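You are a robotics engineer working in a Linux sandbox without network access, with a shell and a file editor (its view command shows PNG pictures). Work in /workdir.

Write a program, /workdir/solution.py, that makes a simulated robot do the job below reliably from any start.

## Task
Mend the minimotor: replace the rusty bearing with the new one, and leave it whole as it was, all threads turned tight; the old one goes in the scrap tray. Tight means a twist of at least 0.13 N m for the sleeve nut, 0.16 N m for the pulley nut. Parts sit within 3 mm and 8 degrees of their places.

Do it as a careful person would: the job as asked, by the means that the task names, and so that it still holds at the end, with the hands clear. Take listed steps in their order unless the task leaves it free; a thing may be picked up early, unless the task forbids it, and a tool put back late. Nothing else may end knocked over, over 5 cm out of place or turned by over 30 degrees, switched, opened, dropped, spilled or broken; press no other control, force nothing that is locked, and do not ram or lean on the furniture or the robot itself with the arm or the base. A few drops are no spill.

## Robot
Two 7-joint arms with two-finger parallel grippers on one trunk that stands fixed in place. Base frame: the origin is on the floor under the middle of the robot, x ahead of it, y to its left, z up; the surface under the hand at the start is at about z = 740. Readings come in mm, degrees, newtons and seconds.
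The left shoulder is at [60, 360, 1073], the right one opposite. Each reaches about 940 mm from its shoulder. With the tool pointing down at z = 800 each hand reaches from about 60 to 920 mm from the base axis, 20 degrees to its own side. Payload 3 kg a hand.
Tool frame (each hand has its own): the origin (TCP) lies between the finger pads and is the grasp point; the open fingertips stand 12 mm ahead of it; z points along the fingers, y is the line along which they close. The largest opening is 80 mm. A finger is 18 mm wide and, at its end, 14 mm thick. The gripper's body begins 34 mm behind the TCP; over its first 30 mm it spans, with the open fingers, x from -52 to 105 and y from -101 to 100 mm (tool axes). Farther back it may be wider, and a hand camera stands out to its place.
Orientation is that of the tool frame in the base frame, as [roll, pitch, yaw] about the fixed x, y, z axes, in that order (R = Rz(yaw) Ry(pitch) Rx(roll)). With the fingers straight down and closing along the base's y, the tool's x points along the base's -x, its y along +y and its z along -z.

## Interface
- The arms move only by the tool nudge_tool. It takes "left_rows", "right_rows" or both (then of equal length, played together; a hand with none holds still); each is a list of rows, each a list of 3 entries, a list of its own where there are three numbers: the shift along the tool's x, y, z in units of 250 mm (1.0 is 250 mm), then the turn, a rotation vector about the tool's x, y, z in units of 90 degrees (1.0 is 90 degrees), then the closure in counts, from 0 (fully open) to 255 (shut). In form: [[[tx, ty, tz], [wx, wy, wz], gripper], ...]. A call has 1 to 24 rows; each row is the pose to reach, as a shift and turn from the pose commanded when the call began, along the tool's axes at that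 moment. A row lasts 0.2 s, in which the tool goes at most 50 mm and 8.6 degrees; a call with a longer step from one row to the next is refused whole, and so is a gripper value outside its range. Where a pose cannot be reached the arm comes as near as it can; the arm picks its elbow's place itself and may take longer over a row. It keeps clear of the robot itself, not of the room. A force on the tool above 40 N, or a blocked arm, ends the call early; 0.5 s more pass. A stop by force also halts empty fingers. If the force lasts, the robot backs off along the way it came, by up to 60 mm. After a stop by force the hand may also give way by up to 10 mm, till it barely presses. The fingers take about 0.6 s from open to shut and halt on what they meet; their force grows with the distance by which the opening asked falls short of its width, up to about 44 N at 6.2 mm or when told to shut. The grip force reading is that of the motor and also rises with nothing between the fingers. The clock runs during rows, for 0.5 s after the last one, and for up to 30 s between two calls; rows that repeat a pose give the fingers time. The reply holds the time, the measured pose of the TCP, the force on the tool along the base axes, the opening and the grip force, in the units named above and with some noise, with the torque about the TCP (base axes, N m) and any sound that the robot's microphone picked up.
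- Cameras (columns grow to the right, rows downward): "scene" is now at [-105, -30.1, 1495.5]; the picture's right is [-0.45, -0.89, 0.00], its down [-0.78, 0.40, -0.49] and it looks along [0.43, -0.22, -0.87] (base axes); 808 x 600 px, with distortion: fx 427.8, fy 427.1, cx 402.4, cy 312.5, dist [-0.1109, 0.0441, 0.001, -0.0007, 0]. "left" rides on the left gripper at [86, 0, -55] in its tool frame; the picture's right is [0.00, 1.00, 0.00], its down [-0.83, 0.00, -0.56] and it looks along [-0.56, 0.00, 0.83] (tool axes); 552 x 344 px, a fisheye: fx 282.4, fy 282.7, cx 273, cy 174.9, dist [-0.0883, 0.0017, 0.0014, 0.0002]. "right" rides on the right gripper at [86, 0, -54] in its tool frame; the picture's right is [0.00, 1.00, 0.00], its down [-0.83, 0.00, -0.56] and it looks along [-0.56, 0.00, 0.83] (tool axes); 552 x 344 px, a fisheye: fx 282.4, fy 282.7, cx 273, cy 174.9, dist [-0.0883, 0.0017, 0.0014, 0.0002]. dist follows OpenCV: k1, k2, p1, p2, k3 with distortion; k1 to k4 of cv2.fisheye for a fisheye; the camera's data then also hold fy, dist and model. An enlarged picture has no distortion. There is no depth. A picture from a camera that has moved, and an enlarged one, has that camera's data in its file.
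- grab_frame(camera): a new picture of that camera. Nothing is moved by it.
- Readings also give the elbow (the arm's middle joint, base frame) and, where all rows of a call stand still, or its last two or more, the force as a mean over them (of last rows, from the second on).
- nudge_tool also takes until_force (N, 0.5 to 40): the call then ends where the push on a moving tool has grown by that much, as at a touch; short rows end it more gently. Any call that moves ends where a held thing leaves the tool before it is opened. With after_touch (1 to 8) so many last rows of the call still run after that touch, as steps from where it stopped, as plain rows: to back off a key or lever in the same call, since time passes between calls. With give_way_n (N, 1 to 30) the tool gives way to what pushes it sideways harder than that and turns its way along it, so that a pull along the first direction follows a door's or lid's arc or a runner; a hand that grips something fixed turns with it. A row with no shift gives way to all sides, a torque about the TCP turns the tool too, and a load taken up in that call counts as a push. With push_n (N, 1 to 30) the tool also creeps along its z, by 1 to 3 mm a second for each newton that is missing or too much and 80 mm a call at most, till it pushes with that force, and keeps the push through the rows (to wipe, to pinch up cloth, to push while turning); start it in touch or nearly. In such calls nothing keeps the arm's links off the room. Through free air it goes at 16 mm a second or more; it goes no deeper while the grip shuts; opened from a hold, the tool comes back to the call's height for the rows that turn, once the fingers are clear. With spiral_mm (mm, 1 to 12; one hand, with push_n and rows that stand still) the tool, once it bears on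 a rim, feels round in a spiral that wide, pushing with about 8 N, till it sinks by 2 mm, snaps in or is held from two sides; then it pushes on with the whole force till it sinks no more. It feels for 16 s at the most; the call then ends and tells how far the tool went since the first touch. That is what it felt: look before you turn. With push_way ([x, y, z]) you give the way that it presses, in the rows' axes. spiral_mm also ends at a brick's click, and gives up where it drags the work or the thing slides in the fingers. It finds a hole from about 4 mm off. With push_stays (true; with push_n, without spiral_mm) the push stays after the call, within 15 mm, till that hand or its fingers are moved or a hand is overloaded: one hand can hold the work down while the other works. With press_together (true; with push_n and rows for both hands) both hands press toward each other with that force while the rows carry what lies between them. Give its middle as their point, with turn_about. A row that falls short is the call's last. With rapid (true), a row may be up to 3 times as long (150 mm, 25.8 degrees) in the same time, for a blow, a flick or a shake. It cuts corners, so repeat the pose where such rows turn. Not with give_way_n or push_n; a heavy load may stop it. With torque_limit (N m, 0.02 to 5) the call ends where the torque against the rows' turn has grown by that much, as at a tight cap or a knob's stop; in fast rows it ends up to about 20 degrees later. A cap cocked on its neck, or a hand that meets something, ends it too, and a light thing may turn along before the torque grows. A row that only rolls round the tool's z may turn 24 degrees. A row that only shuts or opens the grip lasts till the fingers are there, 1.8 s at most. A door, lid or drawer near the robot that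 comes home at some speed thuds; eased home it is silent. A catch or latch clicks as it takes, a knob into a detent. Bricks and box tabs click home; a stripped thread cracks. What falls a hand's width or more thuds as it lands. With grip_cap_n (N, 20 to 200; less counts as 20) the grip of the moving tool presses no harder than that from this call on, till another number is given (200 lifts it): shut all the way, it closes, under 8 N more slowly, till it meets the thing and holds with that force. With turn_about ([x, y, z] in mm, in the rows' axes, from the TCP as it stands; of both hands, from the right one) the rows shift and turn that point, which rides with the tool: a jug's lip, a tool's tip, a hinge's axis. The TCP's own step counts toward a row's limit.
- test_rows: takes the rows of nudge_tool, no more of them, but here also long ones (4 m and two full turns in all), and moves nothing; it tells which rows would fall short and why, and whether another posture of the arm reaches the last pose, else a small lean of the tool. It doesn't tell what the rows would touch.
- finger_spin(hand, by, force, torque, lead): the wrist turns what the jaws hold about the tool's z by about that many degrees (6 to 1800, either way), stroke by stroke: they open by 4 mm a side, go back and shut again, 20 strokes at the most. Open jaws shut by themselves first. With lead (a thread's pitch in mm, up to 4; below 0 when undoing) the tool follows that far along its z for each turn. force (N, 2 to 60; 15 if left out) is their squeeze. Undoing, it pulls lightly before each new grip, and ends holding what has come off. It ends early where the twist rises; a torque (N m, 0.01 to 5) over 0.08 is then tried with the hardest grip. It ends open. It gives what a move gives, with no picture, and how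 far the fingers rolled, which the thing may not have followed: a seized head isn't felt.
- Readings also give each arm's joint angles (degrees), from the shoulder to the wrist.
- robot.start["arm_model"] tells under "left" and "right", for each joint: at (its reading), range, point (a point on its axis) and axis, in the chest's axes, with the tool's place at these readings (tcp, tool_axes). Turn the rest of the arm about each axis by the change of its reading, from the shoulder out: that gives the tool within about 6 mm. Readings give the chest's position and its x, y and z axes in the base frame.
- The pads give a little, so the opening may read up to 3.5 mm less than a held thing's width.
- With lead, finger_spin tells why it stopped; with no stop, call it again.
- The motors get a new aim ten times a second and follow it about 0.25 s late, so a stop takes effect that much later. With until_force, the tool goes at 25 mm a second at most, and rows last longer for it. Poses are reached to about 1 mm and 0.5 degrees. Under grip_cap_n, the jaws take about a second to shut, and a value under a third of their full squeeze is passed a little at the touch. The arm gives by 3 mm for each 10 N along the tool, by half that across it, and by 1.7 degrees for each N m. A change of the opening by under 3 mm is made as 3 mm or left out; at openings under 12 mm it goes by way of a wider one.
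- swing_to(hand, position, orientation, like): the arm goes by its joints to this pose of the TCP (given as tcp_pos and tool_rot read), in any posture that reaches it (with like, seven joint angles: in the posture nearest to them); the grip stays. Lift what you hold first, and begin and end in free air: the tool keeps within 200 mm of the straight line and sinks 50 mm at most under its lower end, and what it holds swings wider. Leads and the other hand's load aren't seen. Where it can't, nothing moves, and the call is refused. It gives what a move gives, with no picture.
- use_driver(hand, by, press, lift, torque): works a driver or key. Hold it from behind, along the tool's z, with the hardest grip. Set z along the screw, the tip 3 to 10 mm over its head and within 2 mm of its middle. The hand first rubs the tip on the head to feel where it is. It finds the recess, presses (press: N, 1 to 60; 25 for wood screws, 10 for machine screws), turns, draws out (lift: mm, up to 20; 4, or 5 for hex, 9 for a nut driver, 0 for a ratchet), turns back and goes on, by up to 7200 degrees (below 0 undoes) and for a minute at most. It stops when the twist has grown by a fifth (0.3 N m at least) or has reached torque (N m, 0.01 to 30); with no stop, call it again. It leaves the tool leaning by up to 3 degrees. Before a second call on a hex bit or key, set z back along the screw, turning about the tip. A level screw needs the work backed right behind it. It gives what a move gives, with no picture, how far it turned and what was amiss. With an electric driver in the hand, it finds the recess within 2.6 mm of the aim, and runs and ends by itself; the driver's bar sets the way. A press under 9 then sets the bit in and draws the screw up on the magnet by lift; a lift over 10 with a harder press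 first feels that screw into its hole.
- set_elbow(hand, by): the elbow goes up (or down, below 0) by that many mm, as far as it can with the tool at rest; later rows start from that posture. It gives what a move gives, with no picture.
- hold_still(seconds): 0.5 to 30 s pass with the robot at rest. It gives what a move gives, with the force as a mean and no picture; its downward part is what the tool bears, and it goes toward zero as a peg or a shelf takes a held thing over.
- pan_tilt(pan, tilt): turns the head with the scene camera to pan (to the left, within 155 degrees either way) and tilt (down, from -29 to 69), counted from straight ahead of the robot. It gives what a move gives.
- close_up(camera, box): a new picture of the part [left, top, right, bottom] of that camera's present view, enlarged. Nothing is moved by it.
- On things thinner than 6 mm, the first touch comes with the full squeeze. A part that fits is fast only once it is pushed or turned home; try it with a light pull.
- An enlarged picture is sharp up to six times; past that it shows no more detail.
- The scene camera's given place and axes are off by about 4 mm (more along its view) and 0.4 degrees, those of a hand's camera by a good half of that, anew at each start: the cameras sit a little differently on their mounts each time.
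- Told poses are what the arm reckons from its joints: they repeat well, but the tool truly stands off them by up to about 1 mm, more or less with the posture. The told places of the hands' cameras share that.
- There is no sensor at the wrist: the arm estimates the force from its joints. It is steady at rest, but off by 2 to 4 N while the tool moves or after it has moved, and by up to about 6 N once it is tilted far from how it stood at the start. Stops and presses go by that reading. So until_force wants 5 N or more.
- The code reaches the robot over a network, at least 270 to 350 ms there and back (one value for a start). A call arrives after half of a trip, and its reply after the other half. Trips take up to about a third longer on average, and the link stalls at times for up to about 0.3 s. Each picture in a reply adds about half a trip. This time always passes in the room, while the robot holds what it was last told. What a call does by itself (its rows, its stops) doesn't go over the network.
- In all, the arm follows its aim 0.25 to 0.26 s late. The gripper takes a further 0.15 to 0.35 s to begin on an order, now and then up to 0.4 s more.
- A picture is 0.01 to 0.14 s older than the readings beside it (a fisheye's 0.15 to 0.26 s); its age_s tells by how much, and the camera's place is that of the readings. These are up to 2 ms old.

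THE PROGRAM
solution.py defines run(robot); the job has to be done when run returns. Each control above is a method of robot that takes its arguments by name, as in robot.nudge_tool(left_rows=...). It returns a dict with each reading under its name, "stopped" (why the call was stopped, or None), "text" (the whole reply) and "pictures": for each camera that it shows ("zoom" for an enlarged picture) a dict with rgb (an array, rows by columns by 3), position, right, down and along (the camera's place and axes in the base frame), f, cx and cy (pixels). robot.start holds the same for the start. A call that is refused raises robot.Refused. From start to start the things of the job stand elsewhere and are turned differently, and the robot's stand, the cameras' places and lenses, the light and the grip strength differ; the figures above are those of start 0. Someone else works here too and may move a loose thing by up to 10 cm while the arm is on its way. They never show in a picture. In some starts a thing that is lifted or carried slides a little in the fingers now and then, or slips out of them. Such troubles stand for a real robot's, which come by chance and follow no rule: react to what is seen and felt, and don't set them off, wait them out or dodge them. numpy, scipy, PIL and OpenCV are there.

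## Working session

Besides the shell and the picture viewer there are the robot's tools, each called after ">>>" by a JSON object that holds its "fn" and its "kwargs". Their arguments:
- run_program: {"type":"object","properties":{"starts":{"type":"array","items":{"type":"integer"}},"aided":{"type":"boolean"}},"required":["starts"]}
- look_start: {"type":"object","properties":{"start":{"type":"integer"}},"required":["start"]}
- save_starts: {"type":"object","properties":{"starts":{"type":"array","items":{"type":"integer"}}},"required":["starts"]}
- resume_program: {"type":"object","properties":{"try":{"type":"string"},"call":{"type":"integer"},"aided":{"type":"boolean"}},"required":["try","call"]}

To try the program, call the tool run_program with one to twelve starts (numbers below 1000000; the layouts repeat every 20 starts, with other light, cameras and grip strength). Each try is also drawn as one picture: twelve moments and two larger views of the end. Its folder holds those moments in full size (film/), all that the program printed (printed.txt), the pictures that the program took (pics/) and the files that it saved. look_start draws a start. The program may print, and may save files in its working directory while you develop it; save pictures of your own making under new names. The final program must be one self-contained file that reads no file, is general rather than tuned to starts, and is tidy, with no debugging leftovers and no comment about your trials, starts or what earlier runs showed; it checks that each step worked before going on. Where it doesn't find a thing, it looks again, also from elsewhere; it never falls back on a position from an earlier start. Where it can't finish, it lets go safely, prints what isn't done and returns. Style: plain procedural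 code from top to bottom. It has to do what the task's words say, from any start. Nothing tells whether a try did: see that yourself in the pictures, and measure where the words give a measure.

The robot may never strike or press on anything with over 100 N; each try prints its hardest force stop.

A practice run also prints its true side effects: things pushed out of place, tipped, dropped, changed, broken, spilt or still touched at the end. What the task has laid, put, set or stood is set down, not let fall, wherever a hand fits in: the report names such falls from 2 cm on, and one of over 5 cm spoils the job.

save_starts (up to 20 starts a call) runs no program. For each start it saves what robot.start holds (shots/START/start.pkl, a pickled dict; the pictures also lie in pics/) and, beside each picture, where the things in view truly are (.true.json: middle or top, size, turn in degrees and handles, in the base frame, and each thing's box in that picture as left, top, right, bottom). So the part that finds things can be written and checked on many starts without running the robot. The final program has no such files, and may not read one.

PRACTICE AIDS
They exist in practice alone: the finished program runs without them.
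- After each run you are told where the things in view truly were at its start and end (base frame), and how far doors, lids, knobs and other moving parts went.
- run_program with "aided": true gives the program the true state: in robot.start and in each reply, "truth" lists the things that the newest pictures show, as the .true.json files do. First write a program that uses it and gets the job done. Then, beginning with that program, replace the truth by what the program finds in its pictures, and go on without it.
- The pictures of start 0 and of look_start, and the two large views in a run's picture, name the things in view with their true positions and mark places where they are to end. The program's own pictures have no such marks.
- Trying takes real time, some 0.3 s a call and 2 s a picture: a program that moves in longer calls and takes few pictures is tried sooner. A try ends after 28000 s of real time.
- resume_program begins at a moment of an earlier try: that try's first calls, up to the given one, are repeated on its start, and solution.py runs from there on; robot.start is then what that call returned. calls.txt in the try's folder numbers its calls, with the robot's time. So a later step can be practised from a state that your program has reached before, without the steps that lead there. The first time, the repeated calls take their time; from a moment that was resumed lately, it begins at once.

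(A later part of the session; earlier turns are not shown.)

```bash
cd /workdir; ls; ls dev; wc dev/main.py
```

```text
dev
pics
runs
shots
solution.py
start0
view
ba.py
cal0.pkl
cal1.pkl
cal4.pkl
cal6.pkl
ik.py
lib0.py
log.sh
main.py
mont.py
summ.py
u.py
vis.py
  980  5679 45034 dev/main.py
```

```bash
cd /workdir; sed -n 1,520p dev/main.py
```

```text
"""Mend the minimotor: strip it, swap the rusty bearing for the new one and build it up again.

The left hand takes the motor apart and parks the parts on the board; the right hand changes the
bearing. Lengths are in mm, angles in degrees. A hand's pose is [x, y, z, yaw, lean], a thing's
pose is [x, y, z, turn, tip] of the middle of its foot.
"""
import cv2
import numpy as np
from scipy.optimize import least_squares
from scipy.spatial.transform import Rotation

# ---------------------------------------------------------------- the kit's dimensions

BOARD_TOP = 757.0                 # the table's height plus the board's thickness
BOARD_SIZE = (270, 660)
BOARD_TO_MOTOR = 10               # the motor's axis lies so far beyond the board's middle
TRAY_SIZE = (100, 120)
TRAY_RIM, TRAY_FLOOR = 22, 4      # heights from here on count from the board's top
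SHAFT_TOP, STUD_TOP, STUD_RADIUS = 179, 128, 45
TRAVEL = BOARD_TOP + 230          # at this height whatever is held clears the motor
LEAN = 42                         # keeps the palm off the shaft when gripping low on it

# Profiles as (radius, height), round the section from the bore's foot.
NUT = [(4.4, 0), (7, 0), (7, 2.5), (13.8, 2.5), (13.8, 14.5), (4.4, 14.5)]
PULLEY = [(7, 0), (28, 0), (28, 1.5), (20, 7), (28, 12.5), (28, 14), (13, 14), (13, 24), (7, 24)]
COLLAR = [(6.9, 0), (12, 0), (12, 12), (8, 12), (6.9, 11)]
SLEEVE = [(2.7, 0), (6, 0), (6, 20), (9.8, 20), (9.8, 32), (2.7, 32)]
SHIELD = [(9.5, 24), (21, 24), (21, 6), (56, 6), (56, 12), (54, 14), (25, 14), (25, 30), (23, 32), (9.5, 32)]
BEARING = [(8.5, 0), (20, 0), (20, 12), (16.5, 12), (11.5, 12), (9.5, 12), (8.5, 11)]
VENTS = [(39.05 * np.cos(a), 39.05 * np.sin(a), 4.3)
         for a in np.radians([-54, -27, 0, 27, 54, 126, 153, 180, 207, 234])]
STUD_HOLES = [(0, STUD_RADIUS, 3.3), (0, -STUD_RADIUS, 3.3)]


def make_parts():
    """The parts in the order in which they come off.

    home: the foot's place on the motor; mouth: the foot's height where it first meets a close fit;
    park: its place on the board, on a peg (radius, height) if there is one; hold: the TCP's
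    height over the foot; width: what the jaws read; yaw, lean: how the hand stands to it.
    """
    sleeve = dict(shape=SLEEVE, mouth=STUD_TOP, peg=(2.2, 12), hold=35.5, width=18.7, opening=29,
                  yaw=-30, pitch=0.8, thread=5, stroke=120)
    bearing = dict(shape=BEARING, home=(0, 0, 108), mouth=130, hold=17, width=39, opening=52,
                   yaw=-60, lean=LEAN, hand="right")
    parts = {
        "pulley nut": dict(shape=NUT, home=(0, 0, 167), mouth=SHAFT_TOP, park=(-98, 240), peg=(3.6, 9),
                           hold=14, width=26.7, opening=37, yaw=30, pitch=1.25, thread=8, stroke=240),
        "pulley": dict(shape=PULLEY, home=(0, 0, 142), mouth=167, park=(-20, 280), hold=28, width=25,
                       opening=37, yaw=0, marked=True),
        "collar": dict(shape=COLLAR, home=(0, 0, 130), mouth=167, park=(60, 280), peg=(5.6, 9),
                       hold=17.5, width=23, opening=34, yaw=-90),
        "left sleeve nut": dict(sleeve, home=(0, STUD_RADIUS, 112), park=(-92, 182)),
        "right sleeve nut": dict(sleeve, home=(0, -STUD_RADIUS, 112), park=(-92, 130)),
        "end shield": dict(shape=SHIELD, holes=VENTS + STUD_HOLES, home=(0, 0, 98), mouth=152,
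                           park=(30, 165), hold=31.5, width=49.6, opening=62, yaw=60, lean=LEAN),
        "rusty bearing": dict(bearing),
        "new bearing": dict(bearing, blue=True),
    }
    return {name: {"name": name, "hand": "left", "lean": 0, "at": None, **part} for name, part in parts.items()}


class Trouble(Exception):
    """A step didn't work."""


class Dropped(Trouble):
    """What was held has left the fingers."""


# ---------------------------------------------------------------- geometry

def about(axis, angle):
    return Rotation.from_rotvec(np.multiply(axis, angle), degrees=True).as_matrix()


def turned(angle):
    return about([0, 0, 1], angle)


def tool_axes(pose):
    """Fingers down; at yaw 0 the camera is on the robot's side, and a lean brings it on top."""
    return turned(pose[3]) @ about([0, 1, 0], pose[4]) @ np.diag([-1.0, 1.0, -1.0])


def wrapped(angle, period=360):
    return (angle + period / 2) % period - period / 2


def raised(pose, by):
    return pose + np.array([0, 0, by, 0, 0])


def at_height(pose, z):
    return raised(pose, z - pose[2])


def spot(frame, x, y, z=0.0):
    """The pose of a place given in the axes of the motor, the board or the tray."""
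    return np.r_[frame[:3] + turned(frame[3]) @ [x, y, z], frame[3], 0]


def grid(reach, step, first=(1, 0, 0), second=(0, 1, 0)):
    line = np.arange(-reach, reach + step / 2, step)
    return line[:, None, None] * np.array(first) + line[None, :, None] * np.array(second)


# ---------------------------------------------------------------- moving a hand

def make_hand(robot, name, side):
    hand = dict(name=name, side=side, opening=80, holds=None, lens=np.zeros(6),
                shoulder=np.array(robot.start["arm_model"][name]["point"][0]))
    take_readings(hand, robot.start)
    hand["aim"] = hand["tcp"], hand["axes"]
    camera = as_picture(robot.start["pictures"][name])
    hand["mount"] = dict(camera, position=(camera["position"] - hand["tcp"]) @ hand["axes"],
                         axes=hand["axes"].T @ camera["axes"])
    return hand


def take_readings(hand, reply):
    name = hand["name"]
    hand.update(tcp=np.array(reply[name + "_tcp_pos"], float), width=reply[name + "_width"],
                axes=Rotation.from_euler("xyz", reply[name + "_tool_rot"], degrees=True).as_matrix(),
                squeeze=reply[name + "_grip_force"], wrist=reply[name + "_joint angles"][6])


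def azimuth(hand, place):
    x, y = place[:2] - hand["shoulder"][:2]
    return np.degrees(np.arctan2(y, x))


def pose_of(hand):
    """The commanded pose; the wrist's angle tells which way round the yaw is wound."""
    tcp, axes = hand["aim"]
    wound = azimuth(hand, tcp) + hand["side"] * hand["wrist"]
    yaw = wound + wrapped(np.degrees(np.arctan2(-axes[0, 1], axes[1, 1])) - wound)
    return np.r_[tcp, yaw, np.degrees(np.arctan2(axes[2, 0], -axes[2, 2]))]


def in_units(hand, rows):
    """Rows of (shift, turn, opening) in mm and degrees as the robot takes them."""
    return {hand["name"] + "_rows": [
        [[float(s) / 250 for s in shift], [float(t) / 90 for t in turn], int(round(255 * (1 - opening / 80)))]
        for shift, turn, opening in rows]}


def play(robot, hand, rows, **options):
    """Run rows and keep track of the commanded pose, from which the next rows will count."""
    reply = robot.nudge_tool(**in_units(hand, rows), **options)
    take_readings(hand, reply)
    shift, turn, hand["opening"] = rows[-1]
    tcp, axes = hand["aim"]
    tcp, axes = tcp + axes @ shift, axes @ about(turn, 1)
    off = np.r_[hand["tcp"] - tcp, Rotation.from_matrix(hand["axes"] @ axes.T).as_rotvec(degrees=True)]
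    if "spiral_mm" not in options:
        off = np.where(np.abs(off) > 1, off, 0.5 * off)
    hand["aim"] = tcp + off[:3], about(off[3:], 1) @ axes
    if hand["holds"] and not grips(hand, hand["holds"]):
        part, hand["holds"] = hand["holds"], None
        raise Dropped(f"the {part['name']} slipped out")
    return reply


def grips(hand, part):
    return hand["squeeze"] > 10 and abs(hand["width"] - part["width"]) < 2.5


def still(hand, count):
    return [(np.zeros(3), np.zeros(3), hand["opening"])] * count


def line_to(start, goal, step, turn_step=8):
    count = max(np.linalg.norm(goal[:3] - start[:3]) / step, np.linalg.norm(goal[3:] - start[3:]) / turn_step)
    return list(np.linspace(start, goal, int(count) + 2)[1:])


def rows_for(hand, poses):
    tcp, axes = hand["aim"]
    return [((pose[:3] - tcp) @ axes, Rotation.from_matrix(axes.T @ tool_axes(pose)).as_rotvec(degrees=True),
             hand["opening"]) for pose in poses]


def slide(robot, hand, goal, step, **options):
    """Go straight towards a pose; tells whether that ended early, as at a touch."""
    while True:
        poses = line_to(pose_of(hand), goal, step)
        if play(robot, hand, rows_for(hand, (poses + [goal])[:20]), **options)["stopped"]:
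            return True
        if len(poses) <= 20:
            return False


def move(robot, hand, goal, step=35):
    """Go straight to a pose through free air."""
    for _ in range(3):
        if slide(robot, hand, goal, step):
            raise Trouble(f"the {hand['name']} hand was stopped on its way")
        if np.linalg.norm(hand["tcp"] - goal[:3]) < 3:
            return
    raise Trouble(f"the {hand['name']} hand doesn't reach {np.round(goal[:3])}")


def route(hand, goal):
    """Up, across and down."""
    start = pose_of(hand)
    if np.linalg.norm(goal[:2] - start[:2]) < 10 and np.abs(goal[3:] - start[3:]).max() < 10:
        return [goal]
    rise = [at_height(start, TRAVEL)] if start[2] < TRAVEL - 3 else []
    return rise + ([at_height(goal, TRAVEL), goal] if goal[2] < TRAVEL else [goal])


def travel(robot, hand, goal):
    for pose in route(hand, goal):
        move(robot, hand, pose)


def reaches(robot, hand, goal):
    poses = [pose_of(hand)]
    for corner in route(hand, goal):
        poses += line_to(poses[-1], corner, 1000, 45)
    return "fall short" not in robot.test_rows(**in_units(hand, rows_for(hand, poses[1:])))["text"]


def set_jaws(robot, hand, opening):
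    if opening:
        hand["holds"] = None
    if opening != hand["opening"]:
        play(robot, hand, [(np.zeros(3), np.zeros(3), opening)])


def stand_by(robot, hand):
    travel(robot, hand, np.array([420, 470 * hand["side"], TRAVEL + 120, 0, 0]))


# ---------------------------------------------------------------- keeping the hand clear

def hand_points(pose, opening):
    """Points that fill the fingers, palm, cable box, camera and wrist."""
    inner = opening / 2
    boxes = [(-20, 20, -101, 101, -60, -34), (-32, 32, -101, 101, -100, -60), (-52, -30, -25, 25, -84, -44),
             (66, 105, -20, 20, -75, -34), (-55, 55, -55, 55, -260, -100)]
    for s in (1, -1):
        boxes += [(-9, 9, s * inner, s * (inner + 15), -8, 12), (-9, 9, s * inner, s * (inner + 26), -34, -8)]
    points = [np.mgrid[a:b:9j, c:d:15j, e:f:9j].reshape(3, -1).T for a, b, c, d, e, f in boxes]
    return np.concatenate(points) @ tool_axes(pose).T + pose[:3]


def obstacles(job, skipped):
    """What stands on the board, as (pose, half length, half width, corner radius, height)."""
    board, tray = job["board"], job["tray"]
    things = [(board, 0, 0, 57, 146), (board, 0, 0, 28, 182), (board, 58, 58, 0, 30),
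              (spot(board, 60, 0), 22, 26, 0, 100)]
    x, y = np.divide(TRAY_SIZE, 2) - 1.5
    for s in (1, -1):
        things += [(spot(tray, s * x, 0), 0, y, 1.5, TRAY_RIM), (spot(tray, 0, s * y), x, 0, 1.5, TRAY_RIM)]
    for part in job["parts"].values():
        if part is not skipped and part["at"] is not None and not on_motor(job, part):
            things.append((part["at"], 0, 0, *np.max(part["shape"], 0)))
    return things


def clearance(job, part, pose):
    """The open hand's least distance from the things on the board and from the leaflet behind it."""
    points = hand_points(pose, part["opening"])
    height = points[:, 2] - BOARD_TOP
    beyond = ((points - job["board"][:3]) @ turned(job["board"][3]))[:, 0]
    gaps = [np.maximum(155 + height / 2 - beyond, height - 255).min()]
    for place, length, width, radius, top in obstacles(job, part):
        local = np.abs((points - place[:3]) @ turned(place[3]))[:, :2]
        aside = np.linalg.norm((local - [length, width]).clip(0), axis=1) - radius
        gaps.append(np.maximum(aside, height - top).min())
    return min(gaps)


def clear_pose(robot, job, part, poses):
    """The first of these poses that has room and is in reach, else the one with the most room."""
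    hand = job[part["hand"]]
    poses = [p for p in poses if abs((p[3] - azimuth(hand, p)) * hand["side"] + 45) < 150]
    gaps = [clearance(job, part, pose) for pose in poses]
    for i in sorted(range(len(poses)), key=lambda i: -min(gaps[i], 6)):
        if gaps[i] > 0 and reaches(robot, hand, poses[i]):
            return poses[i]
    raise Trouble(f"there is no room for the hand at the {part['name']}")


def yaws_near(yaw):
    return yaw + np.array(sorted(range(-270, 271, 15), key=abs))


# ---------------------------------------------------------------- pictures

def as_picture(data, lens=np.zeros(6)):
    axes = np.stack([data["right"], data["down"], data["along"]], 1)
    return corrected(dict(data, position=np.array(data["position"]), axes=axes), lens)


def corrected(picture, lens):
    """The picture with its camera shifted and turned along its own axes."""
    return dict(picture, position=picture["position"] + picture["axes"] @ lens[:3],
                axes=picture["axes"] @ about(lens[3:], 1))


def project(picture, points):
    x, y, z = np.moveaxis((points - picture["position"]) @ picture["axes"], -1, 0)
    k = picture.get("dist")
    if picture.get("model") == "fisheye":
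        radius = np.hypot(x, y) + 1e-9
        angle = np.arctan2(radius, z)
        scale = angle * np.polyval([k[3], k[2], k[1], k[0], 1], angle ** 2) / radius
    else:
        z = np.maximum(z, 1e-3)
        scale = 1 / z if k is None else np.polyval([k[4], k[1], k[0], 1], (x * x + y * y) / z ** 2) / z
    return np.stack([picture["f"] * x * scale + picture["cx"],
                     picture.get("fy", picture["f"]) * y * scale + picture["cy"]], -1)


def sample(image, pixels):
    pixels = pixels.clip(-9, 9999).astype(np.float32)
    return cv2.remap(image, pixels[..., 0], pixels[..., 1], cv2.INTER_LINEAR)


def look(robot, hand, point, radius):
    """An enlarged picture of a ball round a point, from the hand's camera."""
    mount = hand["mount"]
    camera = corrected(dict(mount, position=hand["tcp"] + hand["axes"] @ mount["position"],
                            axes=hand["axes"] @ mount["axes"]), hand["lens"])
    size = np.array(mount["rgb"].shape[1::-1])
    half = int(np.clip(camera["f"] * radius / np.linalg.norm(point[:3] - camera["position"]), 50, size[1] / 2))
    u, v = (int(c) for c in np.clip(project(camera, point[:3]), half, size - half))
    reply = robot.close_up(camera=hand["name"], box=[u - half, v - half, u + half, v + half])
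    return as_picture(reply["pictures"]["zoom"], hand["lens"])


def look_wide(robot, hand):
    return as_picture(robot.grab_frame(camera=hand["name"])["pictures"][hand["name"]], hand["lens"])


def paint(picture, low, high, least):
    """1 where the hue lies between low and high, -1 where it is another, 0 where all is grey."""
    hue, saturation, value = cv2.split(cv2.cvtColor(cv2.blur(picture["rgb"], (3, 3)), cv2.COLOR_RGB2HSV))
    same = ((2.0 * hue - low) % 360 < high - low) & (saturation > least)
    return (np.where(same, 1, -1) * ((saturation > 55) & (value > 35))).astype(np.float32)


def find_oblong(picture, painted, size, middle, reach, turns):
    """The pose of a level oblong of one colour, and how well it fits (1 at best)."""
    step = max(size) / 80
    places = middle[:3] + grid(reach, step)
    plan = sample(painted, project(picture, places))
    cells, best = grid(0.75 * max(size), step), (None, 0)
    for turn in turns:
        out = (np.abs(cells @ turned(turn))[..., :2] - np.divide(size, 2)).max(-1) / step
        kernel = (np.clip(-out, -1, 1) * (np.abs(out) < 8)).astype(np.float32)
        score = cv2.filter2D(plan, -1, kernel / np.abs(kernel).sum(), borderType=cv2.BORDER_CONSTANT)
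        if score.max() > best[1]:
            best = np.r_[places.reshape(-1, 3)[score.argmax()], turn, 0], score.max()
    return best


# ---------------------------------------------------------------- fitting edge models to pictures

def rim(radius, z, x=0.0, y=0.0):
    """A level circle as edges, each a point and a direction."""
    angle = np.linspace(0, 2 * np.pi, int(np.clip(5 * radius, 16, 64)), endpoint=False)
    c, s, zero = np.cos(angle), np.sin(angle), 0 * angle
    return np.stack([np.stack([x + radius * c, y + radius * s, zero + z], 1), np.stack([-s, c, zero], 1)], 1)


def vent_rims(z):
    return np.concatenate([rim(r, z, x, y) for x, y, r in VENTS])


def pin(radius, height):
    return dict(shape=[(0, 0), (radius, 0), (radius, height - 1), (radius - 1, height), (0, height)])


def thing_axes(picture, pose):
    """A thing turns about its own axis and tips about the line along which the jaws close."""
    return about(picture["axes"][:, 0], pose[4]) @ turned(pose[3])


def placed(picture, edges, pose):
    return edges @ thing_axes(picture, pose).T + np.stack([pose[:3], np.zeros(3)])


def outline(picture, part, pose):
    """The edges of a turned part that the camera sees, in the part's own axes."""
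    shape = np.array(part["shape"], float)
    eye = (picture["position"] - pose[:3]) @ thing_axes(picture, pose)
    edges = [rim(r, z) for r, z in shape if r > 0] + [rim(r, 14, x, y) for x, y, r in part.get("holes", [])]
    distance, bearing = np.hypot(*eye[:2]), np.arctan2(eye[1], eye[0])
    for (r, low), (next_r, high) in zip(shape, shape[1:]):
        if r == next_r and high > low + 2 and distance > r:
            for a in bearing + np.arccos(r / distance) * np.array([-1, 1]):
                edges.append([[[r * np.cos(a), r * np.sin(a), z], [0, 0, 1]] for z in np.arange(low + 0.5, high)])
    edges = np.concatenate(edges)
    solid = np.zeros((400, 640), np.uint8)
    cv2.fillPoly(solid, [np.round(10 * shape + [0, 10]).astype(np.int32)], 1)
    rays = eye - edges[:, 0]
    rays /= np.linalg.norm(rays, axis=1, keepdims=True)
    sight = edges[:, None, 0] + rays[:, None] * np.arange(0.3, 70, 0.5)[:, None]
    cells = 10 * np.stack([np.hypot(sight[..., 0], sight[..., 1]), sight[..., 2] + 1], -1)
    return edges[~sample(cv2.erode(solid, np.ones((3, 3))), cells).any(1)]


def contrast(picture, pixels, normals, blur):
    """The squared contrast across and along edges that would lie at these pixels."""
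    layers = picture.setdefault("layers", {})
    if blur not in layers:
        image = cv2.GaussianBlur(np.log(picture["rgb"].astype(np.float32) + 25), (0, 0), blur) * blur / 8
        gx, gy = cv2.Sobel(image, cv2.CV_32F, 1, 0), cv2.Sobel(image, cv2.CV_32F, 0, 1)
        layers[blur] = np.dstack([(gx * gx).mean(2), (gx * gy).mean(2), (gy * gy).mean(2)])
    xx, xy, yy = np.moveaxis(sample(layers[blur], pixels), -1, 0)
    across = xx * normals[..., 0] ** 2 + 2 * xy * normals[..., 0] * normals[..., 1] + yy * normals[..., 1] ** 2
    return across, xx + yy - across


def pixels_and_normals(picture, points, directions):
    pixels = project(picture, points)
    along = project(picture, points + 0.05 * directions) - pixels
    return pixels, along[..., ::-1] * [1, -1] / (np.linalg.norm(along, axis=-1, keepdims=True) + 1e-12)


def edge_scores(picture, edges, shifts, blur=2.0):
    """How well the edges lie on the picture's at each shift, from 0 to 1."""
    scores = []
    for chunk in np.array_split(shifts, len(shifts) // 2000 + 1):
        pixels, normals = pixels_and_normals(picture, edges[:, 0] + chunk[:, None], edges[:, 1])
        across, along = contrast(picture, pixels, normals, blur)
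        strength = np.sqrt(across + along + 1e-12)
        scores.append(((across - 3 * along).clip(0) / strength / (strength + 0.04)).mean(1))
    return np.concatenate(scores)


def nearest_edges(picture, edges, reach):
    """For each edge, the picture's edge within so many pixels, its normal and a weight."""
    pixels, normals = pixels_and_normals(picture, edges[:, 0], edges[:, 1])
    steps = np.arange(-reach, reach + 0.01, 0.5)
    across, along = contrast(picture, pixels[:, None] + steps[:, None] * normals[:, None], normals[:, None], 1.2)
    strength = np.sqrt((across - 3 * along).clip(0))
    peaks = (strength[:, 1:-1] >= strength[:, :-2]) & (strength[:, 1:-1] > strength[:, 2:])
    k = (peaks * strength[:, 1:-1] * np.exp(-(steps[1:-1] / reach) ** 2)).argmax(1)
    i = np.arange(len(k))
    before, top, after = strength[i, k], strength[i, k + 1], strength[i, k + 2]
    found = peaks[i, k] & (top > 0.008)
    offsets = steps[k + 1] + found * 0.25 * (before - after) / np.minimum(before - 2 * top + after, -1e-9)
    return pixels + offsets[:, None] * normals, normals, found * top / (top + 0.03)


def adjust(views, values, expected, spread):
    """Robust fit of the values for which views(values) gives (picture, edges) pairs.

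    Returns the values and the share of the edges that were met.
    """
    firmness = np.array(spread, float) ** -2
    for reach in (6, 4, 3):
        pixels, normals, weights = map(np.concatenate, zip(*[nearest_edges(p, e, reach) for p, e in views(values)]))
        misses = [((np.concatenate([project(p, e[:, 0]) for p, e in views(values + probe)]) - pixels) * normals).sum(1)
                  for probe in 0.01 * np.eye(len(values) + 1, len(values), -1)]
        miss, slopes = misses[0], (np.array(misses[1:]) - misses[0]).T / 0.01
        change = np.zeros(len(values))
        for scale in (reach / 2, reach / 4, 0.7, 0.5, 0.5):
            trust = weights / (1 + ((miss + slopes @ change) / scale) ** 2) / 4
            change = -np.linalg.solve(slopes.T @ (slopes * trust[:, None]) + np.diag(firmness),
                                      slopes.T @ (trust * miss) + firmness * (values - expected))
        values = values + change
    return values, np.mean((np.abs(miss + slopes @ change) < 0.8) & (weights > 0))


def match(picture, edges, guess, shifts, spread, turns=(0,), tips=(0,)):
    """Search round a guessed pose and refine the best; returns the pose and the share of edges met."""
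    shifts, few, best = shifts.reshape(-1, 3), edges[::len(edges) // 150 + 1], (-1, None)
    for turn in turns:
        for tip in tips:
            pose = guess + [0, 0, 0, turn, tip]
            scores = edge_scores(picture, placed(picture, few, pose), shifts)
            if scores.max() > best[0]:
                best = scores.max(), pose + np.r_[shifts[scores.argmax()], 0, 0]
    return adjust(lambda pose: [(picture, placed(picture, edges, pose))], best[1], best[1], spread)


def mark_angle(picture, pose):
    """Where the pulley's white mark points, counted from the robot's side; None if it isn't seen."""
    angles = np.arange(-180, 180, 0.5)
    a, r = np.radians(angles), np.arange(17, 26)[:, None]
    ring = np.stack([-r * np.cos(a), -r * np.sin(a), 14 + 0 * r * a], -1)
    points = ring @ thing_axes(picture, pose * [1, 1, 1, 0, 1]).T + pose[:3]
    light = sample(picture["rgb"], project(picture, points)).mean(2).min(0)
    near = [np.roll(light, k) for k in range(-20, 21)]
    stands_out = np.mean(near[14:27], 0) - np.maximum(near[0], near[-1])
    if stands_out.max() < 25:
        return None
    off = wrapped(angles - angles[stands_out.argmax()])
    return angles[stands_out.argmax()] + off[(np.abs(off) < 10) & (stands_out > stands_out.max() / 2)].mean()


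# ---------------------------------------------------------------- finding things

LEVEL = (5, 5, 0.3, 0.01, 0.01)     # how far a pose may stray: a round thing at a known height
KEYED = (5, 5, 0.3, 5, 0.01)        # the same with a turn that shows


def survey(robot):
    """The board and the tray, roughly, from the head's camera."""
    for pan, tilt in ((5, 50), (-20, 50), (30, 50), (5, 62), (5, 35)):
        robot.pan_tilt(pan=pan, tilt=tilt)
        picture = as_picture(robot.grab_frame(camera="scene")["pictures"]["scene"])
        board, fit = find_oblong(picture, paint(picture, 24, 56, 55), BOARD_SIZE,
                                 np.array([500, 0, BOARD_TOP]), 800, range(-44, 45, 2))
        if fit > 0.5:
            tray = find_tray(picture, board, 500)
            if tray is not None:
                return spot(board, BOARD_TO_MOTOR, 0), tray
    raise Trouble("the board with the motor and the tray isn't in sight")


def find_tray(picture, near, reach):
    tray, fit = find_oblong(picture, paint(picture, -16, 14, 110), TRAY_SIZE,
                            at_height(near, BOARD_TOP + 0.7 * TRAY_RIM), reach, range(-90, 90, 5))
```

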